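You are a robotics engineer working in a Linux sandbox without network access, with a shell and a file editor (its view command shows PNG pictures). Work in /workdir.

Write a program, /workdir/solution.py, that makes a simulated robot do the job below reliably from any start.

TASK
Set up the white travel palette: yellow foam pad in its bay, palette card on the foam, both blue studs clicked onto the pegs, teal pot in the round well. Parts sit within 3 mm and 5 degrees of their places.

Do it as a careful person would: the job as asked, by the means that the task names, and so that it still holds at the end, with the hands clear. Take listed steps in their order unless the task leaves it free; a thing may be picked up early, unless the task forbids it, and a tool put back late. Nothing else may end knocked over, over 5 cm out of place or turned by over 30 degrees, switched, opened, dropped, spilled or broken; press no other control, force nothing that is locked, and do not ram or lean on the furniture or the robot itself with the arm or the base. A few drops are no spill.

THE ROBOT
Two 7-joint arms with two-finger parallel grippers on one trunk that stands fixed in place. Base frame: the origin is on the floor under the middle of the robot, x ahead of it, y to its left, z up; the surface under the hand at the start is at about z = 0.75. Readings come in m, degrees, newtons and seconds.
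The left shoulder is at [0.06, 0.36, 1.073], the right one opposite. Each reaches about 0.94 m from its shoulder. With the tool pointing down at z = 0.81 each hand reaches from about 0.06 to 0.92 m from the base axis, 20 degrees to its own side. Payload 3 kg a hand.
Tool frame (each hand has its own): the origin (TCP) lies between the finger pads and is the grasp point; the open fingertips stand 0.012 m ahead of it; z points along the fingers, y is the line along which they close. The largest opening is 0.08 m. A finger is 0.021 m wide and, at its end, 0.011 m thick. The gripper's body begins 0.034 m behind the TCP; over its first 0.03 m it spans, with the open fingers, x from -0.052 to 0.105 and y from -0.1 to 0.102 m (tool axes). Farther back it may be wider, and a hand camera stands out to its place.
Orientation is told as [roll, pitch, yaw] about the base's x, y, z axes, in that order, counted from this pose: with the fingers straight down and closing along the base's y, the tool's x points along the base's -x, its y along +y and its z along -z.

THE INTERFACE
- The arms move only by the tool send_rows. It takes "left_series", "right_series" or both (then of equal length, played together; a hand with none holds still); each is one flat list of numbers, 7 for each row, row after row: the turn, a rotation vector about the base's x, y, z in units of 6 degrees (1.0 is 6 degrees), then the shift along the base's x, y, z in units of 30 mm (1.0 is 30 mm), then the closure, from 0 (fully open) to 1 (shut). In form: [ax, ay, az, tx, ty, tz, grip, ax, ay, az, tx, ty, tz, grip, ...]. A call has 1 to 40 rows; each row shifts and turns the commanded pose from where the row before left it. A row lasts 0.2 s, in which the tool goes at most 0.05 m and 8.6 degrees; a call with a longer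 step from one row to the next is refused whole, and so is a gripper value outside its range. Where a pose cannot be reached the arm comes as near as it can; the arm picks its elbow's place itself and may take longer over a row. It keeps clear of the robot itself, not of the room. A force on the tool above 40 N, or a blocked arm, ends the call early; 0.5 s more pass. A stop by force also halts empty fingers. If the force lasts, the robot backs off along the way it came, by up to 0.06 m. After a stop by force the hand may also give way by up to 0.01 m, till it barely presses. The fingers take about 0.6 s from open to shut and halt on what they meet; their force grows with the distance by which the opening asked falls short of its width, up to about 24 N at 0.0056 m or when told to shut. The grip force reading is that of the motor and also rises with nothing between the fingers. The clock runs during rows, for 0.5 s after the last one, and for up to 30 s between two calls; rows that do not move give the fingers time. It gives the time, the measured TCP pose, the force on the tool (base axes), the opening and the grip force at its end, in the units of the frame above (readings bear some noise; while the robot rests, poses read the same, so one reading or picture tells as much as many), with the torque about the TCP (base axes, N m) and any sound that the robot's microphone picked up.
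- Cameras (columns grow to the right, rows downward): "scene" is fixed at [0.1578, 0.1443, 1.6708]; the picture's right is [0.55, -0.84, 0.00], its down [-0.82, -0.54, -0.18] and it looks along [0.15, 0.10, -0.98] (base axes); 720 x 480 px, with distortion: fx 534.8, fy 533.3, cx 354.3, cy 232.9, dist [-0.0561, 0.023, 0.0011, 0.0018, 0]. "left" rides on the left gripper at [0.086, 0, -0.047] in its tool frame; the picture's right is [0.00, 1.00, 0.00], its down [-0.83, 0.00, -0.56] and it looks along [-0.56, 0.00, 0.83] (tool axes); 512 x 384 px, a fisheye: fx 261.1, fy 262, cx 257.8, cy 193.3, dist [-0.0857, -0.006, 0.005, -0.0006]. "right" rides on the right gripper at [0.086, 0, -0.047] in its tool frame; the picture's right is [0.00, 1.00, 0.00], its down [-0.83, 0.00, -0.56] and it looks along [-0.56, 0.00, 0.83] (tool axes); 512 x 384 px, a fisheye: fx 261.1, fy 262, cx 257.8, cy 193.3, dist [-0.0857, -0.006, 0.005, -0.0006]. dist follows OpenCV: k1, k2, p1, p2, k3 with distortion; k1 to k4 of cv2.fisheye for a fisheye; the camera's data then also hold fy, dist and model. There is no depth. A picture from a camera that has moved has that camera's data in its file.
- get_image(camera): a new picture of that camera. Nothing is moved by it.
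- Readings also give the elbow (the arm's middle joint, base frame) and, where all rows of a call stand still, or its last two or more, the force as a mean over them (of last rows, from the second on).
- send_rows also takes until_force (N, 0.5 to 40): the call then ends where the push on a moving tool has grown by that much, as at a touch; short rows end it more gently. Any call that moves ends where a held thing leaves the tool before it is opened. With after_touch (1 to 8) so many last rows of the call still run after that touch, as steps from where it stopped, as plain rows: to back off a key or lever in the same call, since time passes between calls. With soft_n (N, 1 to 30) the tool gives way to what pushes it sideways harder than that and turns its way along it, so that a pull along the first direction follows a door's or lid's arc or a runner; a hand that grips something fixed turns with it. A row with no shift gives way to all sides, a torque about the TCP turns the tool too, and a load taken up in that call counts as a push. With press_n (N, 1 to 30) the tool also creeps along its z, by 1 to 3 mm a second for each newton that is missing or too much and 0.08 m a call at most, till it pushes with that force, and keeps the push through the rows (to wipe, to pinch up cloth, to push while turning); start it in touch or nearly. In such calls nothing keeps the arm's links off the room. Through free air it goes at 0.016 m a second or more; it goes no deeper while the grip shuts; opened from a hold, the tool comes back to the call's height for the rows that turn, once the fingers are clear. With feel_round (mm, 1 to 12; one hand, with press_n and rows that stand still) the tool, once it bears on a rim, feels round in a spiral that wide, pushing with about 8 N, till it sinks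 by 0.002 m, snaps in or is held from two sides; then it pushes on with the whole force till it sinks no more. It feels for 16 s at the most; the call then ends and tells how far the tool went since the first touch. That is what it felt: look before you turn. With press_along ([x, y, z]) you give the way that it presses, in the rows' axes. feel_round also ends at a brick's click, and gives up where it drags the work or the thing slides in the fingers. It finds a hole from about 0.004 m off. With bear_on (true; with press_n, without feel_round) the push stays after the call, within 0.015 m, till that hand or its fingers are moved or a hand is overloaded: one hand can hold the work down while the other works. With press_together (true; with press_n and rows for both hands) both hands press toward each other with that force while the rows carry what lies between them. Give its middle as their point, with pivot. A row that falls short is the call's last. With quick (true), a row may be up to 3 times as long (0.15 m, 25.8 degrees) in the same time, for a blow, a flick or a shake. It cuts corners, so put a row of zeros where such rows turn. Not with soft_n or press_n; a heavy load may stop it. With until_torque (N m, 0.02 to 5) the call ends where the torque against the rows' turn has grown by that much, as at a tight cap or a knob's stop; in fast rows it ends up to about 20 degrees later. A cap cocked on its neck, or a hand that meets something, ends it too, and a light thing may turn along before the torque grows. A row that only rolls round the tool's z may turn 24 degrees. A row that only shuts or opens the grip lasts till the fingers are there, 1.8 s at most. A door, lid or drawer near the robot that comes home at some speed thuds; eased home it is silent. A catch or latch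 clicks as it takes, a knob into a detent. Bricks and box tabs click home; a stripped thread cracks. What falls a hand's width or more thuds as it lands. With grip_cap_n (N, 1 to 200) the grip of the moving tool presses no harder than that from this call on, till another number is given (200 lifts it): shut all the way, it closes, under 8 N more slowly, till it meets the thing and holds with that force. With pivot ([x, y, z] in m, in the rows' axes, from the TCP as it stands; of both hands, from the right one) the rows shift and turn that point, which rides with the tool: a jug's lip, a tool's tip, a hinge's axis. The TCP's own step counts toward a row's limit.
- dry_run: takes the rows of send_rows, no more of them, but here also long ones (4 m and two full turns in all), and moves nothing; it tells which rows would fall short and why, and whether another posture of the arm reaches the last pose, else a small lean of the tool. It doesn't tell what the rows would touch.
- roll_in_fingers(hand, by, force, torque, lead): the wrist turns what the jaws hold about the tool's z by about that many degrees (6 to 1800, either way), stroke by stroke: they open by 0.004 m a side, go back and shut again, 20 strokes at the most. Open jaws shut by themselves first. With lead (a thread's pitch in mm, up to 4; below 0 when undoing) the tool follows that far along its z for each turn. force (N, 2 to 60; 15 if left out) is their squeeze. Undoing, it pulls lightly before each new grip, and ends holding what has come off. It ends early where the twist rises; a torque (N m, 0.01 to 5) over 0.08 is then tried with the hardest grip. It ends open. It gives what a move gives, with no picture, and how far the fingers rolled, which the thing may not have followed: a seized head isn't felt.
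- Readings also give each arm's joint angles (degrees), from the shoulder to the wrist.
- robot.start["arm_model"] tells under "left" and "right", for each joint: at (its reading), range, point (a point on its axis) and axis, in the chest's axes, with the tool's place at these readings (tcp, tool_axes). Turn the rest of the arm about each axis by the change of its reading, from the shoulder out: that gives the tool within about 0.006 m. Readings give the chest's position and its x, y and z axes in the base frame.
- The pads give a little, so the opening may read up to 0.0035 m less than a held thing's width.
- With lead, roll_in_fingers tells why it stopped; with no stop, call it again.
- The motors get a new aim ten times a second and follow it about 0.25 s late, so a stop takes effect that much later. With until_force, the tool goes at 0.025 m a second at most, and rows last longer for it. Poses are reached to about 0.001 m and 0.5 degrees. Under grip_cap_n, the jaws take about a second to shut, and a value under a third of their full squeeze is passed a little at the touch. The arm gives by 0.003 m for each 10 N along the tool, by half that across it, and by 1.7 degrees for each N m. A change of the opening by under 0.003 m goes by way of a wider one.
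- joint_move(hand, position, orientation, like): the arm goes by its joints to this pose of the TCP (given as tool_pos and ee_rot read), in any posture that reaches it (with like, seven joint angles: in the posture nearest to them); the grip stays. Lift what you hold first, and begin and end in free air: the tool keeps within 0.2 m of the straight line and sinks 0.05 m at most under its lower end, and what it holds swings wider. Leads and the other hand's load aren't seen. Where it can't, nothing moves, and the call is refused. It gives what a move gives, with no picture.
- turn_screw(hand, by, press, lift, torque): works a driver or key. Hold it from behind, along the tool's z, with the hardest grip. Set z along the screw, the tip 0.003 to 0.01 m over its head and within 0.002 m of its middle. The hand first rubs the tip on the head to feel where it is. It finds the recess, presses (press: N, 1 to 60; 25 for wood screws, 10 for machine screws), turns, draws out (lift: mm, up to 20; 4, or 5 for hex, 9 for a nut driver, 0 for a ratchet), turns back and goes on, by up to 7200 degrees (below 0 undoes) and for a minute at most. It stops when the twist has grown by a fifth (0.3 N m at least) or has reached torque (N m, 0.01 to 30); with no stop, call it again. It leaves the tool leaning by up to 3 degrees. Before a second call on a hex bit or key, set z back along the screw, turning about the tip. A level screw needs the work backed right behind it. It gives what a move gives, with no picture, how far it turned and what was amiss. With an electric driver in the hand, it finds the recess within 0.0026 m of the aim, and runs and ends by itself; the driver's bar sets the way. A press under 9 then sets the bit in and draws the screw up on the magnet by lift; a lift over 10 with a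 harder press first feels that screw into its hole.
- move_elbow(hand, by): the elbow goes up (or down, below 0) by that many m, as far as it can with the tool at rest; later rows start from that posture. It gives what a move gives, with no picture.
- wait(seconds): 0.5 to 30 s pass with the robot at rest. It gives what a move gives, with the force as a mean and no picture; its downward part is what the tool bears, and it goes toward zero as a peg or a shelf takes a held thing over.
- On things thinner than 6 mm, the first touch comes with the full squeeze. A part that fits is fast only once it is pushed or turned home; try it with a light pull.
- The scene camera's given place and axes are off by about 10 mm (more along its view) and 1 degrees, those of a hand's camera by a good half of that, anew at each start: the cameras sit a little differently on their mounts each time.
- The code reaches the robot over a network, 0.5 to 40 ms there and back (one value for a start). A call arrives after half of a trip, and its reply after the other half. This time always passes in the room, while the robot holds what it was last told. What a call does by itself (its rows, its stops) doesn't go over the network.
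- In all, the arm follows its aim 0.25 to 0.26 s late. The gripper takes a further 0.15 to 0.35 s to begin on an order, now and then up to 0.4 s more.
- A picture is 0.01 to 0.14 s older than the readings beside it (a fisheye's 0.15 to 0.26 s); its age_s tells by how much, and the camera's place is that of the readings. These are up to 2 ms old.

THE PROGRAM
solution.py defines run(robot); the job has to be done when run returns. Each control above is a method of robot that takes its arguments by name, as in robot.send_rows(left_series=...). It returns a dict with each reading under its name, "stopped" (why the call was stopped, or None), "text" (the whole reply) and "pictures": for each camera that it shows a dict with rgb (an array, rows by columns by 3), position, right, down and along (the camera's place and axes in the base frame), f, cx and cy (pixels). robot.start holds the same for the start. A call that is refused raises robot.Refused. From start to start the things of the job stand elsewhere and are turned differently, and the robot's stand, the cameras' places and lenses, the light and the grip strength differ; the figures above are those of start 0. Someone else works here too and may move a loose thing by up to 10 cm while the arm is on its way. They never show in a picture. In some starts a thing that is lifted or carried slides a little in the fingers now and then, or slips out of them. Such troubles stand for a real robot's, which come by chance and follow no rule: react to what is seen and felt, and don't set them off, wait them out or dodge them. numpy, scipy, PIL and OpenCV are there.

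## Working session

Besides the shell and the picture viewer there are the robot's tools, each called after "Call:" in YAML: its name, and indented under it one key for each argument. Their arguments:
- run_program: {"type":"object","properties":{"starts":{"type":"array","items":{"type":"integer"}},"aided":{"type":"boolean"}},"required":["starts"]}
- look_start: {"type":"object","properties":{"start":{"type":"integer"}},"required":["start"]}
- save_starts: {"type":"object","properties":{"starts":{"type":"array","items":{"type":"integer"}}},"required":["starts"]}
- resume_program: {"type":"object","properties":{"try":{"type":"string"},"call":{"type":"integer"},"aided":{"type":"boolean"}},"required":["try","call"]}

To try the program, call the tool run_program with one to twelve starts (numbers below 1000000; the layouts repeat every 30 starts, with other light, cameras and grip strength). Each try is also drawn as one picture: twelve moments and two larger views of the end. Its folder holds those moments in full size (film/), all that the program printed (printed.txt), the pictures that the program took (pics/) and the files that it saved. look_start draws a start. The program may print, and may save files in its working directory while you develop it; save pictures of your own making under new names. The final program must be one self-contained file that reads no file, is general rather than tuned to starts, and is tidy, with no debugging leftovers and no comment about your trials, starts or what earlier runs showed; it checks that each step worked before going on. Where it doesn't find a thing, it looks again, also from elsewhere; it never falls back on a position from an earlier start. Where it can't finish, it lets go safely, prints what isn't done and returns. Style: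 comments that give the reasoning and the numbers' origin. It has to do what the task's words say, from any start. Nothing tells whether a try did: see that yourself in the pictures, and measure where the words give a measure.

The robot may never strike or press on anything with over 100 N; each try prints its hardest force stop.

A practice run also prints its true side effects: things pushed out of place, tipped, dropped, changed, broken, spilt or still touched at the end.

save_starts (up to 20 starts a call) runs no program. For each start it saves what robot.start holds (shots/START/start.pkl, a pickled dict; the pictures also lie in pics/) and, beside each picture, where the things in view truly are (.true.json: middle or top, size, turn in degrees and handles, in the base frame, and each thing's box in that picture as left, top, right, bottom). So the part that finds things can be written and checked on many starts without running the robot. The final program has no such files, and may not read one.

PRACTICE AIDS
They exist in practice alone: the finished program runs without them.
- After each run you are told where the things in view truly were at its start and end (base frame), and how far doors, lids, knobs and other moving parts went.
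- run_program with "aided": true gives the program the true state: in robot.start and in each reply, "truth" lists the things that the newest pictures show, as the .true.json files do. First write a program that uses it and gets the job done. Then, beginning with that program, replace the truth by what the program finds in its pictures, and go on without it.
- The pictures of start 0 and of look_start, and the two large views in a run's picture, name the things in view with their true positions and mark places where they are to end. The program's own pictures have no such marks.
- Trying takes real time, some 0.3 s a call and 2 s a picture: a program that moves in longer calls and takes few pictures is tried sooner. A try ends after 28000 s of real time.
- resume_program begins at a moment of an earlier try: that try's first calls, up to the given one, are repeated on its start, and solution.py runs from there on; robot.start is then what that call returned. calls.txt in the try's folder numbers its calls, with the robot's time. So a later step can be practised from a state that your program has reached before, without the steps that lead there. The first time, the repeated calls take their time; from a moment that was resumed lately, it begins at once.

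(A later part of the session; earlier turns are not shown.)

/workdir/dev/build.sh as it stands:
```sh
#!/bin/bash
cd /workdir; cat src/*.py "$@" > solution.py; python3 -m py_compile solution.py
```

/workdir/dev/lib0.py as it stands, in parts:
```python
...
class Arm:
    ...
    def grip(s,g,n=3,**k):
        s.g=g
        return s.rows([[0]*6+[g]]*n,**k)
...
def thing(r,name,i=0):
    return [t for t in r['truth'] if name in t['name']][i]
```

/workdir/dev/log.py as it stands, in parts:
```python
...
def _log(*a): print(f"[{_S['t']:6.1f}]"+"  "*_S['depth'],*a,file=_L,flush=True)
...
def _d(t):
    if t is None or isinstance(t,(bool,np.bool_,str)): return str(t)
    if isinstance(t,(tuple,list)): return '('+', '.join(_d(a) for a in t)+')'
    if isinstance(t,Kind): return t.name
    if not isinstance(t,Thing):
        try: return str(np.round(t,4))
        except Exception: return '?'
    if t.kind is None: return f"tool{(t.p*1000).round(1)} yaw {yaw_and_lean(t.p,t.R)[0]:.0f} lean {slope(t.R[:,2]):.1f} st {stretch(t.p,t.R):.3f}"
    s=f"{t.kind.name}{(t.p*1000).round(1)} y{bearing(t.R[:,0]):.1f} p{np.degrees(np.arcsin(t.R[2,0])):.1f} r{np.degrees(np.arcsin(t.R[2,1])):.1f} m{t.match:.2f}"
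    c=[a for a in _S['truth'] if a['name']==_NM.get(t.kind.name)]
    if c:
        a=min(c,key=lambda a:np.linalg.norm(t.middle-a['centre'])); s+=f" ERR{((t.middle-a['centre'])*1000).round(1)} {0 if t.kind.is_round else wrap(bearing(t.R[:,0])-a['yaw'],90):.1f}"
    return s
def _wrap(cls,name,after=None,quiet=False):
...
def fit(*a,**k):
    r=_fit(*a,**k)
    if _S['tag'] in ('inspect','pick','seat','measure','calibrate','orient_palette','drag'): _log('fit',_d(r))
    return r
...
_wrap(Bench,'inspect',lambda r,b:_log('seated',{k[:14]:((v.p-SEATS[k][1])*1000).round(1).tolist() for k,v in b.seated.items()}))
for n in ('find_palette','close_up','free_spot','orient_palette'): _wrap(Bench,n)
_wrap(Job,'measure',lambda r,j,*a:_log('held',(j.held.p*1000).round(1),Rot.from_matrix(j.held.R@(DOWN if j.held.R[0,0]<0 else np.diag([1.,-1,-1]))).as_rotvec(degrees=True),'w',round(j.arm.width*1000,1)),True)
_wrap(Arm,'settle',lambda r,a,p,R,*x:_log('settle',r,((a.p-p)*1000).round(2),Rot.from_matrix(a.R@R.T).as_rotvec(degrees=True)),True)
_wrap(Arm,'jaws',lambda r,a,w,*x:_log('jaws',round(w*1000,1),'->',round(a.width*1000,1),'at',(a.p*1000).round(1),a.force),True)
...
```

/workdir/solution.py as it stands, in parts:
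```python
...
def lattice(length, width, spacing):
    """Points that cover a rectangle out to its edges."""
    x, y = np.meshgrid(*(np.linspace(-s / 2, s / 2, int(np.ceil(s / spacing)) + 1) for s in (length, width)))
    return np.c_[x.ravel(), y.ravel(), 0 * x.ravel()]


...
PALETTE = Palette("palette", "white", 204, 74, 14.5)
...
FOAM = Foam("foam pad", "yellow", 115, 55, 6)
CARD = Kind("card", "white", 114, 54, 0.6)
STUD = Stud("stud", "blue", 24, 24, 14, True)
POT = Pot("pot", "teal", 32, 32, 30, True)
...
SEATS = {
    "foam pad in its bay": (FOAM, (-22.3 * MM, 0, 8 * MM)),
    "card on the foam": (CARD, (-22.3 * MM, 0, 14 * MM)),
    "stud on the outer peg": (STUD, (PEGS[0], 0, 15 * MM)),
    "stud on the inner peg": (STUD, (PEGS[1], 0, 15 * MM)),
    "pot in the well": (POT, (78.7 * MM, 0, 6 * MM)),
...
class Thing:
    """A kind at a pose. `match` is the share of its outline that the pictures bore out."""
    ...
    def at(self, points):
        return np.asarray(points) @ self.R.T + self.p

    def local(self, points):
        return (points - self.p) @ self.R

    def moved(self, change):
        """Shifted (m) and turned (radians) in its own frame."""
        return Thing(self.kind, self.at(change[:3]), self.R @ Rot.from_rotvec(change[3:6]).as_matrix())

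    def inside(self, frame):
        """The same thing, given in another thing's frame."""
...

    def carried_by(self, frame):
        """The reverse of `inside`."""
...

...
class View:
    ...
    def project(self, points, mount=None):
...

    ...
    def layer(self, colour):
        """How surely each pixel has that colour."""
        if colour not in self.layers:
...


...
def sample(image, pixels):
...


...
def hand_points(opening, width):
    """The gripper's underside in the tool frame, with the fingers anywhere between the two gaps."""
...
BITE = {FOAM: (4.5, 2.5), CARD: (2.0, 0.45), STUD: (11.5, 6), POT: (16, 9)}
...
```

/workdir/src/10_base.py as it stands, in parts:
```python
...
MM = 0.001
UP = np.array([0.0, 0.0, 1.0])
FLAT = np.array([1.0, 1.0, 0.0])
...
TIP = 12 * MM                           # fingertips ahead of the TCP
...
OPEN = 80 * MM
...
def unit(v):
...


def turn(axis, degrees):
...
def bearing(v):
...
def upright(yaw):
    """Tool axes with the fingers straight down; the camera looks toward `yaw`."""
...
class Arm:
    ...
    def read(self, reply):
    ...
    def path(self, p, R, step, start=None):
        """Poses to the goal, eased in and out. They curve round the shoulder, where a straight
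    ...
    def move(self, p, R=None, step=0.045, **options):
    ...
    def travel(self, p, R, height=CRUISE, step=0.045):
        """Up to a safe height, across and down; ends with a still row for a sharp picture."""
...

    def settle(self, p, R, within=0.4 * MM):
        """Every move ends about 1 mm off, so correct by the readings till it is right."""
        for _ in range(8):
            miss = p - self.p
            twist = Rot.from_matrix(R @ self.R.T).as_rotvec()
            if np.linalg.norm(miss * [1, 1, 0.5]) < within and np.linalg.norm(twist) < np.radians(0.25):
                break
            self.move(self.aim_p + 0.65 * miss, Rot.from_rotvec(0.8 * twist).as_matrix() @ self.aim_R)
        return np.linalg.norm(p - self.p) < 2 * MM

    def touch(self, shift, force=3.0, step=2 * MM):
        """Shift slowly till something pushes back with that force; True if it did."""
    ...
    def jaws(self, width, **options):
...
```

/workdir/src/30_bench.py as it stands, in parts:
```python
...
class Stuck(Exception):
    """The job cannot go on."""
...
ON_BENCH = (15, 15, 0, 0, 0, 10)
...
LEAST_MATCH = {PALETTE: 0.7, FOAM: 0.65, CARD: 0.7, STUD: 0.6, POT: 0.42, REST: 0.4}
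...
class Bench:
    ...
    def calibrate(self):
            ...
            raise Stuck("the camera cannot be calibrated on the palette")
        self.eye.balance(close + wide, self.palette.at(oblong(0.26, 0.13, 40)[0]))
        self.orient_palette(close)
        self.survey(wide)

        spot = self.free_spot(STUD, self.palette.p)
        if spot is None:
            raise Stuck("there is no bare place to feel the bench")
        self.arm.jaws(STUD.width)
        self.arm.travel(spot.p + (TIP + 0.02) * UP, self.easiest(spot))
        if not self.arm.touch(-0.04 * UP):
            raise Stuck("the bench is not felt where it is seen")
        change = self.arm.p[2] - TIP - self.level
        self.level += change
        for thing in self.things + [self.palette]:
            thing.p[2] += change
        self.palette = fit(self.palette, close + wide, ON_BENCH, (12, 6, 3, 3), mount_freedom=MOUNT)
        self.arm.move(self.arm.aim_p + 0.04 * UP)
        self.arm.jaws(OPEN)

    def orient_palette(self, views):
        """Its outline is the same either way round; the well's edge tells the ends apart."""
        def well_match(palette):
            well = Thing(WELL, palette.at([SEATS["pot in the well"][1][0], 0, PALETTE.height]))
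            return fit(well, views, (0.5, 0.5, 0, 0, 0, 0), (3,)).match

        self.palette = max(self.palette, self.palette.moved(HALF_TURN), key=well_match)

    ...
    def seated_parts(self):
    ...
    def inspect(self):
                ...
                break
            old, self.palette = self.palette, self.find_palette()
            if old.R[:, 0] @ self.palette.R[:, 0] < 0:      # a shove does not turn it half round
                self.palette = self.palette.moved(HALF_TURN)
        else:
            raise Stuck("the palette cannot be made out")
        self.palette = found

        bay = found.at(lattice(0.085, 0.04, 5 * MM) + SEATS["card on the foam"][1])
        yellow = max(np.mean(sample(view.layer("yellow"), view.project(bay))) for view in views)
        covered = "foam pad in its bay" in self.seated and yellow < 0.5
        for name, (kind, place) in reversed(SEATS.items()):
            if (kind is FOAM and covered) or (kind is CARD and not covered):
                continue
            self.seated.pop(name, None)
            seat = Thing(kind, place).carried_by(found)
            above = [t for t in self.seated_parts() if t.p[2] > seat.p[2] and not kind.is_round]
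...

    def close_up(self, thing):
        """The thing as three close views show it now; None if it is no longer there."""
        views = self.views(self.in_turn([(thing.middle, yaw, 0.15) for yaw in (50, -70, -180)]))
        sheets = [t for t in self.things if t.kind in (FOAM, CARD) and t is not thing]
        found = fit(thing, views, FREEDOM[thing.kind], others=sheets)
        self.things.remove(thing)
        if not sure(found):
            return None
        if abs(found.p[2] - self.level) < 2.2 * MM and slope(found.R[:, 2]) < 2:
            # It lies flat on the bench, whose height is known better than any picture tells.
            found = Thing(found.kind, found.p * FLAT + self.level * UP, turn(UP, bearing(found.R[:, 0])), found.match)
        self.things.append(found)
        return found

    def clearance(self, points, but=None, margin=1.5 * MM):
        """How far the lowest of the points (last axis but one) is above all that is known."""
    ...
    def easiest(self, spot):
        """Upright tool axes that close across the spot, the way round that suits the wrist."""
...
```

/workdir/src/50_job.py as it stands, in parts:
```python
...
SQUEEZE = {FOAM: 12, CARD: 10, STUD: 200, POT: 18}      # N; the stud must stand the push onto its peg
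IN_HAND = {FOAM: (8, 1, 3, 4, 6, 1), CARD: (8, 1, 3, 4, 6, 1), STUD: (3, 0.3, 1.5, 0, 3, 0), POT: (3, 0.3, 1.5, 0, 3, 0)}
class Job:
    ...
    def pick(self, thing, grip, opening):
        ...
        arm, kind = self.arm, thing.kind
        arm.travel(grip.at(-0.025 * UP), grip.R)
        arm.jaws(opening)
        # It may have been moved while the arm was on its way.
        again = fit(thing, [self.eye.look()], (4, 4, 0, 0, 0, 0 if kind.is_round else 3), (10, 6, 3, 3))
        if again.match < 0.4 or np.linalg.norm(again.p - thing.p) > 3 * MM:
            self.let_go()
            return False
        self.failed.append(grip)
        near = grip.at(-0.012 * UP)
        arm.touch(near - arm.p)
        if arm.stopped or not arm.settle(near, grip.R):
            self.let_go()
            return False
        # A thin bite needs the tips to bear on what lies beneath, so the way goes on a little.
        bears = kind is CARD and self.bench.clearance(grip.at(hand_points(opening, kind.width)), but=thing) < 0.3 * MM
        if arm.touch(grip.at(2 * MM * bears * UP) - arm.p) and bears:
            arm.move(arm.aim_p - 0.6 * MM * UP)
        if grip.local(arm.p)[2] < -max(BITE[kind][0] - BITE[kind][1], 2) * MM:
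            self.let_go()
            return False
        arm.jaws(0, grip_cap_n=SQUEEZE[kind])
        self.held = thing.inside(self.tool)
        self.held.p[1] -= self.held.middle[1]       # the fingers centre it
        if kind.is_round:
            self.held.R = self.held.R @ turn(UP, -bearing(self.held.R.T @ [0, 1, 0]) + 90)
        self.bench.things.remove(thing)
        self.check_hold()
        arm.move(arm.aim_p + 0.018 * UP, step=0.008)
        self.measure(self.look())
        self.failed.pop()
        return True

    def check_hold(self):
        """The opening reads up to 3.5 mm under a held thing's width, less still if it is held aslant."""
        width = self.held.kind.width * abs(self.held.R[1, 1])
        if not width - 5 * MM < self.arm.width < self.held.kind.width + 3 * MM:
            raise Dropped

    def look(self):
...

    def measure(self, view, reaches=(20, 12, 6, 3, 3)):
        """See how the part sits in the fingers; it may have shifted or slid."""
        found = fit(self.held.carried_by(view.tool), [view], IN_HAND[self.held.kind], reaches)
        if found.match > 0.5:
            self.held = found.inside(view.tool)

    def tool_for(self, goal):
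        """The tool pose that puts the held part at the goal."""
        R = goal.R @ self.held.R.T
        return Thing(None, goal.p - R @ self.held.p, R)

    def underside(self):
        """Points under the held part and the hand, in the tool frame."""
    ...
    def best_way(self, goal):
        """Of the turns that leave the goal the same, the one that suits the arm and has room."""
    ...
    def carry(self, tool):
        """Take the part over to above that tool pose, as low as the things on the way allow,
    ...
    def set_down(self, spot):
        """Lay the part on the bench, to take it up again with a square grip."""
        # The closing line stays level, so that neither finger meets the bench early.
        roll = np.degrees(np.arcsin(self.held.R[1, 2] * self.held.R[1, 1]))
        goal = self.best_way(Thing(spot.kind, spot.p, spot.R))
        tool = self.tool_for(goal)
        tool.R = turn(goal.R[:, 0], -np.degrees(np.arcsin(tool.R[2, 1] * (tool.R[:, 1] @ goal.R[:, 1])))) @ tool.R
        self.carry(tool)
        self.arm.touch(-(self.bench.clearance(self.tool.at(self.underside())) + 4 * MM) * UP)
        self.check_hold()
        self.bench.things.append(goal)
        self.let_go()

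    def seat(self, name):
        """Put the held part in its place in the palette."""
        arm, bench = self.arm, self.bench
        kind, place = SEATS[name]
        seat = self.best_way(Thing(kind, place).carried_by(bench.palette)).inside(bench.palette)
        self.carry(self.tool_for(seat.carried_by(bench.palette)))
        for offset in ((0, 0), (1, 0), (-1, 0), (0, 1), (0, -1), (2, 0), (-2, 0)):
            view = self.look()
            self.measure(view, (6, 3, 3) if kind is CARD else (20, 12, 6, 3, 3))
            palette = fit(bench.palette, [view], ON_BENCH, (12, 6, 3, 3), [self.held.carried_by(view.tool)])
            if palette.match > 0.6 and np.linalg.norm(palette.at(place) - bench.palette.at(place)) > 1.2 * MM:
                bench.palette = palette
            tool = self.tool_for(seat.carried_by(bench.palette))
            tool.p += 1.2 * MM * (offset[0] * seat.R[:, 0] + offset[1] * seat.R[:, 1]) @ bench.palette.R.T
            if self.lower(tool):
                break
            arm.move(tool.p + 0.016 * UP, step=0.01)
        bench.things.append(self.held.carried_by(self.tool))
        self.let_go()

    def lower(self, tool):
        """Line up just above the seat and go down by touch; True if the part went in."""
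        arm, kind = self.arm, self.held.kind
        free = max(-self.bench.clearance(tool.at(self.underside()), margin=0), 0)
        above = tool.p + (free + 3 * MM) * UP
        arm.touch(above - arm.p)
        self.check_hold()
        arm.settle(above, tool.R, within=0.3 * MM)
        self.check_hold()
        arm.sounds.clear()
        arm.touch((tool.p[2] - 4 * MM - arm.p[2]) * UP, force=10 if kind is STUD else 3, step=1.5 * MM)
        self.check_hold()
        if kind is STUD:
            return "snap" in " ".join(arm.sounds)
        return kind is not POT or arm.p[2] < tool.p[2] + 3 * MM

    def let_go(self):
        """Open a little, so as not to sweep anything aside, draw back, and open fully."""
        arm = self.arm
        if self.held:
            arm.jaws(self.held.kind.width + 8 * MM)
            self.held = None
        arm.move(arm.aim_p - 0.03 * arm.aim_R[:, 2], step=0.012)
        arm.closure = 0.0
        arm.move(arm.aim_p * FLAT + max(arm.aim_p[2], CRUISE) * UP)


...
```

```bash
cd /workdir
python - <<'E'
import re
def sub(path,old,new):
    s=open(path).read(); assert s.count(old)==1,(path,old,s.count(old)); open(path,'w').write(s.replace(old,new))
sub('src/10_base.py','''    def settle(self, p, R, within=0.4 * MM):
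        """Every move ends about 1 mm off, so correct by the readings till it is right."""
        for _ in range(8):
            miss = p - self.p
            twist = Rot.from_matrix(R @ self.R.T).as_rotvec()
            if np.linalg.norm(miss * [1, 1, 0.5]) < within and np.linalg.norm(twist) < np.radians(0.25):
                break
            self.move(self.aim_p + 0.65 * miss, Rot.from_rotvec(0.8 * twist).as_matrix() @ self.aim_R)
        return np.linalg.norm(p - self.p) < 2 * MM
''','''    def settle(self, p, R, within=0.5 * MM):
        """Correct the pose by the readings; False if something is in the way. Even the least
        move scatters by 0.5 mm, so this takes several goes, and the demand eases with each."""
        for attempt in range(12):
            miss = p - self.p
            twist = Rot.from_matrix(R @ self.R.T).as_rotvec()
            ease = 1 + attempt / 15
            if np.linalg.norm(miss * [1, 1, 0.6]) < within * ease and np.linalg.norm(twist) < np.radians(0.3) * ease:
                break
            if not self.move(self.aim_p + 0.75 * miss, Rot.from_rotvec(0.8 * twist).as_matrix() @ self.aim_R, until_force=4):
                return False
        return np.linalg.norm(p - self.p) < 2 * MM
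''')
s=open('src/50_job.py').read()
a=s.index('        self.failed.append(grip)\n'); b=s.index('        self.held = thing.inside(self.tool)')
s=s[:a]+'''        self.failed.append(grip)
        if not self.reach_down(thing, grip, opening):
            self.let_go()
            return False
        for _ in range(3):
            # A tip that catches on the bench may trip the force stop, which halts the fingers.
            arm.jaws(0, grip_cap_n=SQUEEZE[kind])
            if not arm.stopped:
                break
'''+s[b:]
s=s.replace('''    def check_hold(self):''','''    def reach_down(self, thing, grip, opening):
        """Bring the open fingers down beside the thing, by touch; False if they land on something."""
        arm, kind = self.arm, thing.kind
        near = grip.at(-(BITE[kind][0] + 2.5) * MM * UP)
        if arm.touch(near - arm.p) or not arm.settle(near, grip.R, 0.8 * MM):
            return False
        # The card is 0.6 mm thin; where it lies on something, the tips have to rest on that too.
        if kind is CARD and self.bench.clearance(grip.at(hand_points(opening, kind.width)), but=thing) < 0.5 * MM:
            arm.touch(grip.at(2.5 * MM * UP) - arm.p, step=1.5 * MM)
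        elif not arm.touch(grip.p - arm.p):
            arm.settle(grip.p, grip.R, 0.7 * MM)
        return grip.local(arm.p)[2] > -2.5 * MM

    def check_hold(self):''')
a=s.index('    def seat(self, name):'); b=s.index('    def let_go(self):')
s=s[:a]+'''    def seat(self, name):
        """Put the held part in its place in the palette."""
        arm, bench = self.arm, self.bench
        kind, place = SEATS[name]
        seat = self.best_way(Thing(kind, place).carried_by(bench.palette)).inside(bench.palette)
        # The card stops short, so that its end shows against the foam rather than the white rim.
        tool = self.tool_for(seat.carried_by(bench.palette))
        self.carry(tool.moved([-8 * MM * (kind is CARD), 0, 0, 0, 0, 0]))
        for offset in ((0, 0), (0, 0), (1, 0), (-1, 0), (0, 1), (0, -1), (2, 0), (-2, 0)):
            view = self.look()
            self.measure(view, (8, 0, 0, 0, 0, 0) if kind is CARD else IN_HAND[kind])
            palette = fit(bench.palette, [view], ON_BENCH, (12, 6, 3, 3), [self.held.carried_by(view.tool)])
            if palette.match > 0.4 and np.linalg.norm(palette.at(place) - bench.palette.at(place)) > 1.2 * MM:
                bench.palette = palette
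            tool = self.tool_for(seat.carried_by(bench.palette))
            tool.p += 1.2 * MM * (offset[0] * tool.R[:, 0] + offset[1] * tool.R[:, 1]) * FLAT
            if self.push_in(tool) if kind.is_round else self.lay_in(tool):
                break
            arm.move(tool.p + 0.016 * UP, step=0.01)
        bench.things.append(self.held.carried_by(self.tool))
        self.let_go()

    def line_up(self, tool, gap):
        """Come to rest exactly over that pose, with the part and the fingers a gap above the palette."""
        room = self.bench.clearance(tool.at(self.underside()), margin=-0.5 * MM)
        above = tool.p + (gap - room) * UP
        free = not self.arm.touch(above - self.arm.p) and self.arm.settle(above, tool.R, 0.4 * MM)
        self.check_hold()
        return free

    def lay_in(self, tool):
        """The bay is only 2.4 mm wider than the foam, and the arm wanders by 1 mm on its way down,
        so the last correction comes at the very place of letting go."""
        tips = tool.at(hand_points(self.held.kind.width, self.held.kind.width))[:, 2].min()
        rim = self.bench.palette.at(UP * PALETTE.height)[2]
        goal = tool.p + max(rim + 1.2 * MM - tips, MM) * UP
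        self.arm.touch(goal + 4 * MM * UP - self.arm.p)
        self.arm.settle(goal + 4 * MM * UP, tool.R, 0.8 * MM)
        self.arm.touch(goal - self.arm.p)
        self.arm.settle(goal, tool.R, 0.4 * MM)
        self.check_hold()
        return True

    def push_in(self, tool):
        """Line a round part up over its peg or well and lower it; True if it went home.
        One that stands on the peg's top or the well's rim is 8 mm too high."""
        arm, kind = self.arm, self.held.kind
        above = tool.p + 10.5 * MM * UP
        arm.touch(above - arm.p)
        arm.settle(above, tool.R, 0.4 * MM)
        self.check_hold()
        arm.sounds.clear()
        # The stud snaps home at 4 N and slides in the fingers at 21 N.
        for force in (3,) if kind is POT else (8, 15):
            arm.touch((tool.p[2] - 7 * MM - arm.p[2]) * UP, force, step=1.5 * MM)
            self.check_hold()
            if "snap" in " ".join(arm.sounds):
                return True
            if arm.p[2] > tool.p[2] + 4.5 * MM:
                return False
        return True

'''+s[b:]
a=s.index('    def line_up('); b=s.index('    def lay_in(')
s=s[:a]+s[b:]
s=s.replace('''    def measure(self, view, reaches=(20, 12, 6, 3, 3)):
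        """See how the part sits in the fingers; it may have shifted or slid."""
        found = fit(self.held.carried_by(view.tool), [view], IN_HAND[self.held.kind], reaches)
        if found.match > 0.5:
            self.held = found.inside(view.tool)

    def tool_for(self, goal):
        """The tool pose that puts the held part at the goal."""
        R = goal.R @ self.held.R.T
        return Thing(None, goal.p - R @ self.held.p, R)
''','''    def measure(self, view, freedom):
        """See how the part sits in the fingers; it may have shifted or slid."""
        found = fit(self.held.carried_by(view.tool), [view], freedom)
        if found.match > (0.15 if found.kind is CARD else 0.5):
            self.held = found.inside(view.tool)

    def tool_for(self, goal):
        """The tool pose that puts the held part at the goal, but with the closing line level,
        so that neither finger touches down early."""
        R = goal.R @ self.held.R.T
        R = turn(unit(np.cross(R[:, 1], UP)), -np.degrees(np.arcsin(R[2, 1]))) @ R
        return Thing(None, goal.p - R @ self.held.p, R)
''')
s=s.replace("self.measure(self.look())","self.measure(self.look(), IN_HAND[kind])")
s=s.replace('''        # The closing line stays level, so that neither finger meets the bench early.
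        roll = np.degrees(np.arcsin(self.held.R[1, 2] * self.held.R[1, 1]))
        goal = self.best_way(Thing(spot.kind, spot.p, spot.R))
        tool = self.tool_for(goal)
        tool.R = turn(goal.R[:, 0], -np.degrees(np.arcsin(tool.R[2, 1] * (tool.R[:, 1] @ goal.R[:, 1])))) @ tool.R
        self.carry(tool)
''','''        goal = self.best_way(spot)
        self.carry(self.tool_for(goal))
''')
open('src/50_job.py','w').write(s)

s=open('src/30_bench.py').read()
a=s.index('        bay = found.at(lattice(0.085'); b=s.index('    def close_up(')
s=s[:a]+'''        # The card hides the foam; 4 mm off its place, it would bare a corner of this lattice.
        bay = found.at(lattice(0.106, 0.046, 5 * MM) + SEATS["card on the foam"][1])
        yellow = np.max([sample(view.layer("yellow"), view.project(bay)) for view in views], axis=0)
        before, self.seated = self.seated, {}
        for name, (kind, place) in reversed(SEATS.items()):
            seat = Thing(kind, place).carried_by(found)
            if kind is FOAM and name in before:
                self.seated[name] = before[name]
            elif kind is not CARD or ("foam pad in its bay" in before and np.mean(yellow) < 0.03):
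                part = self.seated_part(seat, views)
                if part:
                    self.seated[name] = part.inside(found)
                    self.things = [t for t in self.things if t.kind is not kind or np.linalg.norm(t.p - part.p) > 0.015]

    def seated_part(self, seat, views):
        """The part, if it sits in that seat."""
        kind = seat.kind
        above = [t for t in self.seated_parts() if t.p[2] > seat.p[2] and not kind.is_round]
        freedom = {FOAM: (3, 3, 2, 2, 2, 3), CARD: (2, 2, 0, 0, 0, 2)}.get(kind, (2, 2, 2, 0, 0, 0))
        part = fit(seat, views, freedom, (6, 3, 3), above)
        error = part.inside(seat)
        # The lamp burns out half of the thin gap round the seated card.
        if part.match < {CARD: 0.25, FOAM: 0.5}.get(kind, LEAST_MATCH[kind]):
            return None
        # The task allows 3 mm and 5 degrees; the pictures are good to 0.5 mm and 1 degree.
        if np.linalg.norm(error.p * FLAT) > 2.5 * MM or abs(bearing(error.R[:, 0])) > 4 or error.p[2] > 4 * MM:
            return None
        # Heights show poorly. With an edge on the rim, the foam's middle stands 3.2 mm too high.
        if kind is FOAM and self.feel(seat.at(UP * kind.height), self.easiest(seat)) > 1.5 * MM:
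            return None
        return Thing(kind, seat.at(error.p * FLAT), seat.R @ turn(UP, bearing(error.R[:, 0])), part.match)

    def feel(self, point, R):
        """Touch down with the fingertips at the point; how far above it they met something."""
        arm = self.arm
        arm.travel(point + (TIP + 0.02) * UP, R)
        arm.jaws(STUD.width)
        if not arm.touch(-0.04 * UP):
            raise Stuck("a surface is not felt where it is seen")
        height = arm.p[2] - TIP - point[2]
        arm.move(arm.aim_p + 0.04 * UP)
        arm.jaws(OPEN)
        return height

'''+s[b:]
s=s.replace('''        self.arm.jaws(STUD.width)
        self.arm.travel(spot.p + (TIP + 0.02) * UP, self.easiest(spot))
        if not self.arm.touch(-0.04 * UP):
            raise Stuck("the bench is not felt where it is seen")
        change = self.arm.p[2] - TIP - self.level
''','''        change = self.feel(spot.p, self.easiest(spot))
''').replace('''        self.arm.move(self.arm.aim_p + 0.04 * UP)
        self.arm.jaws(OPEN)

    def orient''','''
    def orient''')
s=s.replace("        arm.travel(point + (TIP + 0.02) * UP, R)\n        arm.jaws(STUD.width)\n","        arm.jaws(STUD.width)\n        arm.travel(point + (TIP + 0.02) * UP, R)\n")
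open('src/30_bench.py','w').write(s)
s=open('dev/log.py').read()
s=s.replace("for n in ('find_palette','close_up','free_spot','orient_palette'): _wrap(Bench,n)","for n in ('find_palette','close_up','free_spot','orient_palette','feel'): _wrap(Bench,n)")
s=s.replace("'orient_palette','drag'): _log('fit',_d(r))","'orient_palette','drag') and (r.match>.15 or _S['tag']!='inspect'): _log('fit',_d(r))")
s=s.replace("        try: return str(np.round(t,4))","        try: return str(np.round(t*1000,1)) if np.ndim(t)<2 else ''")
s=s.replace("_log('settle',r,((a.p-p)*1000).round(2),","_log('settle',r,(a.p*1000).round(1),((a.p-p)*1000).round(1),")
open('dev/log.py','w').write(s)
E
python - <<'E'
import numpy as np,sys
sys.path.insert(0,'/workdir')
E
dev/build.sh dev/log.py; python - <<'E'
import os; os.chdir('/tmp')
import sys; sys.path.insert(0,'/workdir')
from solution import *
R=turn([1,0,0],7)@turn([0,1,0],10)@upright(30)
R2=turn(unit(np.cross(R[:, 1], UP)), -np.degrees(np.arcsin(R[2, 1]))) @ R
print(R[:,1],R2[:,1])
E
```

```text
[-0.49  0.85  0.19] [-0.5   0.87 -0.  ]
```

Call:
run_program:
  starts: [20,36,39,44]
  aided: true

```text
start 20: the program ran to its end; ended at 415 s after 233 calls; force stops 0; side effects: none; picture: runs/015_start20/film.png
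truly, at the start (base frame, m): travel palette middle [0.59, 0.219, 0.761], turned -81.0 degrees; yellow foam pad middle [0.72, 0.288, 0.753], turned 2.0 degrees; palette card middle [0.61, 0.455, 0.764], turned 107.0 degrees; teal water pot middle [0.58, 0.033, 0.765], turned -133.0 degrees; blue press stud middle [0.706, 0.141, 0.757], turned -91.0 degrees; blue press stud middle [0.744, 0.363, 0.757], turned -66.0 degrees; round battlement middle [0.44, 0.628, 0.749], turned 0.0 degrees; blue capped turret middle [0.364, 0.69, 0.761], turned 0.0 degrees; short castle wall middle [0.442, 0.728, 0.761], turned 94.0 degrees; pad rest middle [0.636, 0.414, 0.757], turned -98.0 degrees; gate pier middle [0.368, 0.76, 0.767], turned 7.0 degrees; model barrel middle [0.828, -0.012, 0.77], turned -90.0 degrees; castle base middle [0.19, 0.695, 0.752], turned 0.0 degrees; model crate middle [0.85, -0.085, 0.767], turned -78.0 degrees
truly, at the end (base frame, m): travel palette middle [0.589, 0.219, 0.761], turned -81.0 degrees; yellow foam pad middle [0.584, 0.241, 0.761], turned -81.0 degrees; palette card middle [0.584, 0.241, 0.764], turned 99.0 degrees; teal water pot middle [0.58, 0.033, 0.765], turned -133.0 degrees; blue press stud middle [0.575, 0.304, 0.772], turned -81.0 degrees; blue press stud middle [0.599, 0.163, 0.772], turned -86.0 degrees; model barrel middle [0.828, -0.012, 0.77], turned -90.0 degrees; model altar middle [0.865, 0.09, 0.766], turned -118.0 degrees; model crate middle [0.85, -0.085, 0.767], turned -78.0 degrees; work mat middle [0.895, 0.01, 0.751], turned -90.0 degrees; model wall middle [0.925, 0.012, 0.77], turned -66.0 degrees; model tower middle [0.955, 0.105, 0.788], turned -90.0 degrees
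truly, parts that move: top desk drawer unit drawer slides from 0 (shut) to 315 (open) mm: 0 at the start, 0 to 0 on the way, 0 at the end; second desk drawer unit drawer slides from 0 (shut) to 315 (open) mm: 0 at the start, 0 to 0 on the way, 0 at the end
Not done: card on the foam, stud on the inner peg, pot in the well (the card is not to be found).
pictures 66 robot s 414.5 real s 426

start 36: the program ran to its end; ended at 486 s after 267 calls; force stops 0; side effects: none; picture: runs/015_start36/film.png
truly, at the start (base frame, m): travel palette middle [0.629, 0.164, 0.761], turned -88.0 degrees; yellow foam pad middle [0.768, 0.196, 0.754], turned 152.0 degrees; palette card middle [0.758, 0.207, 0.75], turned -72.0 degrees; teal water pot middle [0.759, 0.035, 0.765], turned 127.0 degrees; blue press stud middle [0.588, 0.387, 0.757], turned -173.0 degrees; blue press stud middle [0.626, 0.317, 0.757], turned 100.0 degrees; round battlement middle [0.49, 0.628, 0.749], turned 0.0 degrees; pad rest middle [0.7, 0.392, 0.757], turned -90.0 degrees; blue capped turret middle [0.414, 0.69, 0.761], turned 0.0 degrees; short castle wall middle [0.492, 0.728, 0.761], turned 94.0 degrees; gate pier middle [0.418, 0.76, 0.767], turned 7.0 degrees; model barrel middle [0.878, -0.012, 0.77], turned -90.0 degrees; castle base middle [0.24, 0.695, 0.752], turned 0.0 degrees
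truly, at the end (base frame, m): travel palette middle [0.644, 0.094, 0.761], turned -86.0 degrees; yellow foam pad middle [0.643, 0.116, 0.761], turned 94.0 degrees; palette card middle [0.643, 0.115, 0.764], turned -86.0 degrees; teal water pot middle [0.65, 0.017, 0.771], turned 131.0 degrees; blue press stud middle [0.638, 0.18, 0.772], turned 177.0 degrees; blue press stud middle [0.648, 0.053, 0.772], turned 75.0 degrees; model barrel middle [0.878, -0.012, 0.77], turned -90.0 degrees; model altar middle [0.915, 0.09, 0.766], turned -118.0 degrees; pad rest middle [0.7, 0.392, 0.757], turned -90.0 degrees; model crate middle [0.9, -0.085, 0.767], turned -78.0 degrees; work mat middle [0.945, 0.01, 0.751], turned -90.0 degrees; model wall middle [0.975, 0.012, 0.77], turned -66.0 degrees; model tower middle [1.005, 0.105, 0.788], turned -90.0 degrees; top desk drawer unit drawer middle [0.748, 0.31, 0.537], slid to 0.0 (shut 0.0, open 0.315); model pillar middle [1.01, -0.075, 0.779], turned -65.0 degrees; palette lid middle [0.95, 0.365, 0.756], turned -89.0 degrees
truly, parts that move: top desk drawer unit drawer slides from 0 (shut) to 315 (open) mm: 0 at the start, 0 to 0 on the way, 0 at the end; second desk drawer unit drawer slides from 0 (shut) to 315 (open) mm: 0 at the start, 0 to 0 on the way, 0 at the end
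pictures 78 robot s 485.7 real s 495

start 39: the program ran to its end; ended at 280 s after 140 calls; force stops 0; side effects: none; picture: runs/015_start39/film.png
truly, at the start (base frame, m): travel palette middle [0.602, 0.209, 0.761], turned -82.0 degrees; yellow foam pad middle [0.703, 0.486, 0.767], turned 112.0 degrees; palette card middle [0.761, 0.422, 0.763], turned -168.0 degrees; teal water pot middle [0.73, 0.182, 0.765], turned 46.0 degrees; blue press stud middle [0.738, 0.311, 0.757], turned -12.0 degrees; blue press stud middle [0.657, 0.348, 0.757], turned 22.0 degrees; round battlement middle [0.44, 0.678, 0.749], turned 0.0 degrees; pad rest middle [0.655, 0.451, 0.757], turned -95.0 degrees; model barrel middle [0.828, 0.038, 0.77], turned -90.0 degrees; blue capped turret middle [0.364, 0.74, 0.761], turned 0.0 degrees; model crate middle [0.85, -0.035, 0.767], turned -78.0 degrees; short castle wall middle [0.442, 0.778, 0.761], turned 94.0 degrees; model altar middle [0.865, 0.14, 0.766], turned -118.0 degrees; gate pier middle [0.368, 0.81, 0.767], turned 7.0 degrees; bottle cap middle [0.845, -0.215, 0.808], turned -82.0 degrees; work mat middle [0.895, 0.06, 0.751], turned -90.0 degrees
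truly, at the end (base frame, m): travel palette middle [0.602, 0.209, 0.761], turned -82.0 degrees; yellow foam pad middle [0.6, 0.228, 0.764], turned 98.0 degrees; palette card middle [0.761, 0.422, 0.763], turned -168.0 degrees; teal water pot middle [0.73, 0.182, 0.765], turned 46.0 degrees; blue press stud middle [0.738, 0.311, 0.757], turned -12.0 degrees; blue press stud middle [0.657, 0.348, 0.757], turned 22.0 degrees; model barrel middle [0.828, 0.038, 0.77], turned -90.0 degrees; model crate middle [0.85, -0.035, 0.767], turned -78.0 degrees; model altar middle [0.865, 0.14, 0.766], turned -118.0 degrees; work mat middle [0.895, 0.06, 0.751], turned -90.0 degrees; model wall middle [0.925, 0.062, 0.77], turned -66.0 degrees; bottle cap middle [0.845, -0.215, 0.808], turned -82.0 degrees; light flesh paint bottle middle [0.845, -0.215, 0.784], turned -82.0 degrees; model tower middle [0.955, 0.155, 0.788], turned -90.0 degrees; model pillar middle [0.96, -0.025, 0.779], turned -65.0 degrees
truly, parts that move: top desk drawer unit drawer slides from 0 (shut) to 315 (open) mm: 0 at the start, 0 to 0 on the way, 0 at the end; second desk drawer unit drawer slides from 0 (shut) to 315 (open) mm: 0 at the start, 0 to 0 on the way, 0 at the end
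Not done: foam pad in its bay, card on the foam, stud on the outer peg, stud on the inner peg, pot in the well (the foam pad is not to be found).
pictures 50 robot s 280.2 real s 285

start 44: the program ran to its end; ended at 1346 s after 809 calls; force stops 0; side effects: none; picture: runs/015_start44/film.png
truly, at the start (base frame, m): travel palette middle [0.64, 0.186, 0.761], turned -95.0 degrees; yellow foam pad middle [0.805, 0.362, 0.761], turned 169.0 degrees; palette card middle [0.733, 0.486, 0.758], turned 46.0 degrees; teal water pot middle [0.78, 0.271, 0.765], turned -128.0 degrees; blue press stud middle [0.558, 0.38, 0.757], turned -26.0 degrees; blue press stud middle [0.778, 0.188, 0.757], turned 105.0 degrees; round battlement middle [0.44, 0.628, 0.749], turned 0.0 degrees; model barrel middle [0.828, -0.012, 0.77], turned -90.0 degrees; pad rest middle [0.663, 0.394, 0.757], turned -85.0 degrees; blue capped turret middle [0.364, 0.69, 0.761], turned 0.0 degrees; model crate middle [0.85, -0.085, 0.767], turned -78.0 degrees; short castle wall middle [0.442, 0.728, 0.761], turned 94.0 degrees; model altar middle [0.865, 0.09, 0.766], turned -118.0 degrees; gate pier middle [0.368, 0.76, 0.767], turned 7.0 degrees; work mat middle [0.895, 0.01, 0.751], turned -90.0 degrees; bottle cap middle [0.845, -0.265, 0.808], turned -82.0 degrees
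truly, at the end (base frame, m): travel palette middle [0.64, 0.186, 0.761], turned -95.0 degrees; yellow foam pad middle [0.642, 0.208, 0.761], turned 86.0 degrees; palette card middle [0.642, 0.208, 0.764], turned 85.0 degrees; teal water pot middle [0.78, 0.271, 0.765], turned -128.0 degrees; blue press stud middle [0.63, 0.324, 0.757], turned -78.0 degrees; blue press stud middle [0.647, 0.272, 0.773], turned 96.0 degrees; pad rest middle [0.663, 0.393, 0.757], turned -86.0 degrees; model altar middle [0.865, 0.09, 0.766], turned -118.0 degrees; model barrel middle [0.828, -0.012, 0.77], turned -90.0 degrees; work mat middle [0.895, 0.01, 0.751], turned -90.0 degrees; model tower middle [0.955, 0.105, 0.788], turned -90.0 degrees; model wall middle [0.925, 0.012, 0.77], turned -66.0 degrees; top desk drawer unit drawer middle [0.698, 0.31, 0.537], slid to 0.0 (shut 0.0, open 0.315); model crate middle [0.85, -0.085, 0.767], turned -78.0 degrees; palette lid middle [0.937, 0.362, 0.756], turned -91.0 degrees; model pillar middle [0.96, -0.075, 0.779], turned -65.0 degrees
truly, parts that move: top desk drawer unit drawer slides from 0 (shut) to 315 (open) mm: 0 at the start, 0 to 0 on the way, 0 at the end; second desk drawer unit drawer slides from 0 (shut) to 315 (open) mm: 0 at the start, 0 to 0 on the way, 0 at the end; third desk drawer unit drawer slides from 0 (shut) to 315 (open) mm: 0 at the start, 0 to 0 on the way, 0 at the end
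Not done: stud on the inner peg, pot in the well (too many tries).
pictures 214 robot s 1345.8 real s 1471
```

```bash
cd /workdir && cat > dev/lg.sh <<'E'
#!/bin/bash
# dev/lg.sh RUN from_t to_t : compact log
awk -v a=${2:-0} -v b=${3:-99999} '{t=substr($0,2,6)+0; if (t>=a && t<=b) print}' /workdir/runs/$1/log.txt | grep -v -E 'ready_to_seat$|locate|^\S+ +\S* +choose_grip [a-z]|close_up [a-z]|pick -> True|let_go$|ready_to_seat -> True|  pick [a-z]|free_spot [a-z]|jaws (6|8|3|2|4)[0-9]\.|inspect$' | sed -E 's/stopped in row [0-9]+ \(left hand\): the force on the tool changed by as muc?h? */touch /; s/ +/ /g; s/\[ /[/g; s/ p-?0\.0 r-?0\.0//' | cut -c1-170
E
chmod +x dev/lg.sh; dev/lg.sh 015_start20 240 370
```

```text
[242.2] picture 34
[242.2] fit stud[576.3 304.5 781.8] y68.6 p-0.3 r-0.1 m0.67 ERR[0.3 -0.5 -0.2] 0.0
[242.2] held [-0.8 0.2 15. ] [0.14 -0.24 60.2 ] w 22.5
[242.2] fit palette[590.6 218.9 750.2] y-80.8 m0.52 ERR[0.6 -0.1 -3.6] 0.2
[242.2] push_in tool[575.6 304.9 780.2] yaw -51 lean 0.1 st 0.439
[249.3] settle True [575.2 304.7 790.6] [-0.4 -0.2 -0.1] [-0.17 -0.01 0.13]
[251.8] * touch snap [574.7 304.1 780.2] [0. -0.2 0.8] w 22.5
[251.8] push_in -> True
[269.2] pictures 35 .. 37
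[269.2] fit palette[588.8 219. 750.2] y-80.6 m1.00 ERR[-0.2 -0. -3.6] 0.4
[269.2] fit stud[574.8 304.4 765. ] y-80.6 m0.98 ERR[-0.2 0.4 -0. ] 0.0
[269.2] fit card[584.5 240.7 764.2] y-80.4 m0.60 ERR[0.5 -0.3 0.5] 0.6
[269.2] seated {'stud on the ou': [0.2, 0.2, 0.0], 'card on the fo': [0.2, -0.6, 0.0], 'foam pad in it': [-0.9, -0.4, 0.0]}
[269.2] === checkpoint call 145
[269.2] advance stud on the inner peg
[282.0] pictures 38 .. 40
[282.0] close_up -> stud[744.2 362.9 750.2] y0.0 m0.94 ERR[0.2 -0.1 0.2] 0.0
[282.0] choose_grip -> (tool[744.2 362.9 764.7] yaw -45 lean 0.0 st 0.604, 36.0)
[289.2] picture 41
[289.2] fit stud[744.2 363.2 750.2] y0.0 m0.97 ERR[0.2 0.2 0.2] 0.0
[289.2] reach_down stud[744.2 362.9 750.2] y0.0 m0.94 ERR[0.2 -0.1 0.2] 0.0 tool[744.2 362.9 764.7] yaw -45 lean 0.0 st 0.604 36.0
[292.2] settle True [744.4 363.6 779.4] [0.2 0.7 0.7] [0. -0.14 0.2 ]
[297.8] settle True [744. 363. 765.] [-0.2 0.1 0.3] [-0.07 -0.21 0.2 ]
[297.8] reach_down -> True
[299.1] jaws 0 -> 23.0 at [744.1 363.1 765.1] [0.3 0.7 0.1]
[300.4] picture 42
[300.4] fit stud[743.5 362.3 767.1] y44.7 p0.7 r-0.0 m1.00 ERR[0.4 0.3 0.1] 0.0
[300.4] held [-0.3 0.3 15. ] [-0.64 -0.34 -89.4 ] w 23.0
[300.4] seat stud on the inner peg
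[300.4] carry tool[595.3 177.6 780.2] yaw -65 lean 0.2 st 0.484
[304.2] picture 43
[304.2] fit stud[597.5 179. 781.7] y24.2 p-1.2 r-0.0 m0.84 ERR[0.6 0.1 -0.3] 0.0
[304.2] held [-0.6 0.3 15. ] [0.58 0.9 -89.4 ] w 23.0
[304.2] fit palette[589.9 216. 750.2] y-80.6 m0.74 ERR[0.9 -3. -3.6] 0.4
[304.2] push_in tool[596.2 174.8 780.2] yaw -65 lean 0.2 st 0.486
[307.7] settle True [596.1 174.7 790.7] [-0.1 -0.1 -0. ] [-0.17 0.14 -0.21]
[309.0] * touch [594.9 175.2 787.8] [0.5 -0.2 -0.3] w 23.0
[309.0] push_in -> False
[309.9] picture 44
[309.9] fit stud[598.6 173.7 781.1] y24.2 p-1.8 r-0.0 m0.95 ERR[0.8 -0.2 0.1] 0.0
[309.9] held [-0.8 0.2 15.2] [1.04 1.36 -89.4 ] w 23.0
[309.9] fit palette[592.1 205.2 750.2] y-80.7 m0.68 ERR[3.1 -13.8 -3.6] 0.3
[309.9] push_in tool[598.5 164.2 780.4] yaw -65 lean 0.2 st 0.491
[317.3] settle True [598.8 163.9 790.9] [0.3 -0.3 -0. ] [0.24 -0. -0.03]
[320.1] * touch [598.8 163.5 779.8] [1.5 -3.1 0.1] w 23.0
[321.7] * touch [599.2 163.4 779.8] [0.7 0. 1.5] w 23.0
[321.7] push_in -> True
[339.9] pictures 45 .. 47
[339.9] fit palette[588.8 219.1 750.2] y-80.6 m0.94 ERR[-0.2 0.1 -3.6] 0.4
[339.9] fit stud[574.9 304.6 765. ] y-80.6 m0.97 ERR[-0.1 0.6 -0. ] 0.0
[339.9] seated {'stud on the ou': [0.2, 0.3, 0.0], 'foam pad in it': [-0.9, -0.4, 0.0]}
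[339.9] === checkpoint call 195
[339.9] advance card on the foam
[359.9] pictures 48 .. 53
[359.9] survey
[359.9] stud[599.3 163.2 764.4] y0.0 m0.65 ERR[0.3 0.2 -0.6] 0.0
[359.9] pot[579.9 33.5 749.7] y0.0 m0.67 ERR[-0.1 0.5 -0.3] 0.0
[359.9] pad rest[635.8 414.1 750.2] y171.7 m0.87 ERR[-0.2 0.1 0.2] -0.3
[359.9] lid[899.7 363.7 750.2] y90.6 m0.62
[359.9] cutting mat[890. 15. 750.2] y-88.1 m0.00 ERR[-5. 5. 0.7] 1.9
```

```bash
cd /workdir && dev/lg.sh 015_start39 40 200
```

```text
[43.8] pictures 5 .. 10
[43.8] fit palette[602. 208.5 750. ] y97.9 m0.98 ERR[0. -0.5 -3.8] -0.1
[43.8] orient_palette
[43.8] fit well[591.2 286.3 764.5] y0.0 m0.03
[43.8] fit well[612.8 130.3 764.5] y0.0 m0.51
[43.8] survey
[43.8] foam pad[702.9 486.4 763.4] y111.9 p-0.7 r0.4 m0.95 ERR[-0.1 0.5 -0.6] -0.1
[43.8] card[761.3 422.4 762.9] y11.8 p-1.3 r-0.1 m0.99 ERR[0.3 0.4 0.2] -0.2
[43.8] stud[737.8 311.1 750.3] y0.0 m0.92 ERR[-0.2 0.1 0.3] 0.0
[43.8] stud[656.9 348.4 750.2] y0.0 m0.85 ERR[-0.1 0.4 0.2] 0.0
[43.8] pot[729.9 181.8 750.1] y0.0 m0.69 ERR[-0.1 -0.2 0.1] 0.0
[43.8] pad rest[655.3 451.2 750. ] y175.3 m0.85
[43.8] lid[901.8 403.2 750. ] y86.2 m0.59
[43.8] cutting mat[890. 65. 750.] y-91.1 m0.00 ERR[-5. 5. 0.5] -1.1
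[43.8] free_spot -> stud[670. 210. 750.] y0.0 m0.00 ERR[-68. -101. 0.] 0.0
[43.8] feel [670. 210. 750.] 
[58.4] * touch [669.8 210. 762. ] [0.8 0.7 0.5] w 23.8
[61.4] feel -> 0.0
[61.4] fit palette[602. 208.5 750. ] y-82.1 m0.98 ERR[0. -0.5 -3.8] -0.1
[61.4] level 750.0 mount [90.58 0.12 -53.69] cast [-0.09 0.1 ]
[61.4] === checkpoint call 28
[61.4] advance foam pad in its bay
[75.4] pictures 11 .. 13
[75.4] close_up -> foam pad[703.3 486.2 763.5] y111.7 p-0.9 r-0.0 m0.87 ERR[0.3 0.3 -0.5] -0.3
[75.4] choose_grip -> (tool[703.2 486.4 777. ] yaw -68 lean 0.9 st 0.573, 67.0)
[84.3] picture 14
[84.3] fit foam pad[703.2 486.2 763.5] y111.6 p-0.9 r-0.0 m0.70 ERR[0.2 0.2 -0.5] -0.4
[84.3] reach_down foam pad[703.3 486.2 763.5] y111.7 p-0.9 r-0.0 m0.87 ERR[0.3 0.3 -0.5] -0.3 tool[703.2 486.4 777. ] yaw -68 lean 0.9 st 0.573 67.0
[87.6] settle True [703.7 486.6 783.4] [0.5 0.1 -0.6] [-0.1 -0.11 0.16]
[89.7] settle True [703.4 486.5 777.4] [0.2 0.1 0.4] [-0.1 -0.11 0.16]
[89.7] reach_down -> True
[91.6] jaws 0 -> 54.3 at [703.4 486.5 777.3] [0.4 0. 0.4]
[92.9] picture 15
[92.9] fit foam pad[703.5 485.9 782.1] y111.5 p-1.0 r0.7 m0.93 ERR[0.5 -0. 0.1] -0.5
[92.9] held [-0.1 0. 13.1] [0.76 -0.02 -0.14] w 54.3
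[92.9] seat foam pad in its bay
[92.9] carry tool[598.9 230.7 771.1] yaw -82 lean 0.0 st 0.475
[96.9] picture 16
[96.9] fit foam pad[600.2 230.3 782.1] y98.1 p-0.6 r0.9 m0.92 ERR[0.3 -0.6 0.1] 0.1
[96.9] held [-0.7 0.1 12.9] [1.23 -0.57 -0.04] w 54.3
[96.9] fit palette[602.6 209.3 750. ] y-82.0 m0.45 ERR[0.6 0.3 -3.8] -0.0
[96.9] lay_in tool[598.8 231.1 770.9] yaw -82 lean 0.6 st 0.476
[100.3] settle True [598.3 231.3 781.3] [-0.5 0.2 -0.5] [0.2 0.23 0.04]
[102.7] settle True [599.1 231.1 778.1] [0.3 -0. 0.3] [-0.28 0.06 0.03]
[102.7] lay_in -> True
[120.6] pictures 17 .. 19
[120.6] fit palette[602. 208.4 750. ] y-82.1 m0.99 ERR[-0. -0.6 -3.8] -0.1
[120.6] fit foam pad[599.1 232.1 760.9] y-81.5 p-2.7 r0.1 m0.73 ERR[0.1 -0. -0.1] 0.5
[120.6] feel [598.9 230.5 764. ] 
[132.6] * touch [599.2 231.6 780. ] [-0.5 -0.1 1.2] w 24.1
[135.5] feel -> 4.0
[135.5] seated {}
[135.5] === checkpoint call 66
[135.5] advance foam pad in its bay
[150.9] pictures 20 .. 22
[150.9] close_up -> foam pad[598.9 232. 761.1] y98.6 p2.8 r-0.6 m0.68 ERR[-0.1 -0.1 0.1] 0.6
[150.9] choose_grip -> (tool[598.9 231.2 776.9] yaw -81 lean 0.6 st 0.472, 67.0)
[160.9] picture 23
[160.9] fit foam pad[599.5 232.3 761.1] y98.7 p2.8 r-0.6 m0.74 ERR[0.5 0.2 0.1] 0.7
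[160.9] reach_down foam pad[598.9 232. 761.1] y98.6 p2.8 r-0.6 m0.68 ERR[-0.1 -0.1 0.1] 0.6 tool[598.9 231.2 776.9] yaw -81 lean 0.6 st 0.472 67.0
[163.2] settle True [599. 231.4 783.7] [0.2 0.2 -0.2] [0.1 0.01 0.26]
[165.3] settle True [598.6 231.2 777.3] [-0.3 -0. 0.4] [0.1 0.01 -0.24]
[165.3] reach_down -> True
[167.0] jaws 0 -> 54.3 at [598.6 231.1 777.2] [-0.6 1.7 -0.3]
[168.3] picture 24
[168.3] fit foam pad[598.6 234.2 780.4] y98.0 p1.5 r0.7 m0.63 ERR[-0.4 2.1 1.4] 0.0
[168.3] held [2.7 0. 14.8] [1.28 1.36 0.28] w 54.3
[168.3] seat foam pad in its bay
[168.3] carry tool[599.2 228.2 772.9] yaw -82 lean 1.4 st 0.474
[169.5] picture 25
[169.5] fit foam pad[599.5 232.2 781. ] y97.6 p0.8 r2.1 m0.67 ERR[-0.4 2.2 1. ] -0.4
[169.5] held [2.9 -0. 15.3] [2.07 2.07 0.63] w 54.3
[169.5] fit palette[602.4 208.9 750. ] y-82.2 m0.47 ERR[0.4 -0.1 -3.8] -0.2
[169.5] lay_in tool[599.3 228.2 773.4] yaw -81 lean 2.1 st 0.473
[172.4] settle True [598.9 227.7 781.9] [-0.4 -0.5 -0.2] [0.05 0.21 0.04]
[174.1] settle True [599.6 228.1 778.2] [0.3 -0.1 0.1] [0.07 0.11 0.05]
[174.1] lay_in -> True
[192.5] pictures 26 .. 28
[192.5] fit palette[602.1 208.6 750. ] y-82.1 m0.97 ERR[0.1 -0.4 -3.8] -0.1
[192.5] fit foam pad[600.2 227.7 760.4] y-81.8 p1.6 r0.7 m0.58 ERR[0.2 -0.2 -0.6] 0.2
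[192.5] seated {}
[192.5] === checkpoint call 96
[192.5] advance foam pad in its bay
```

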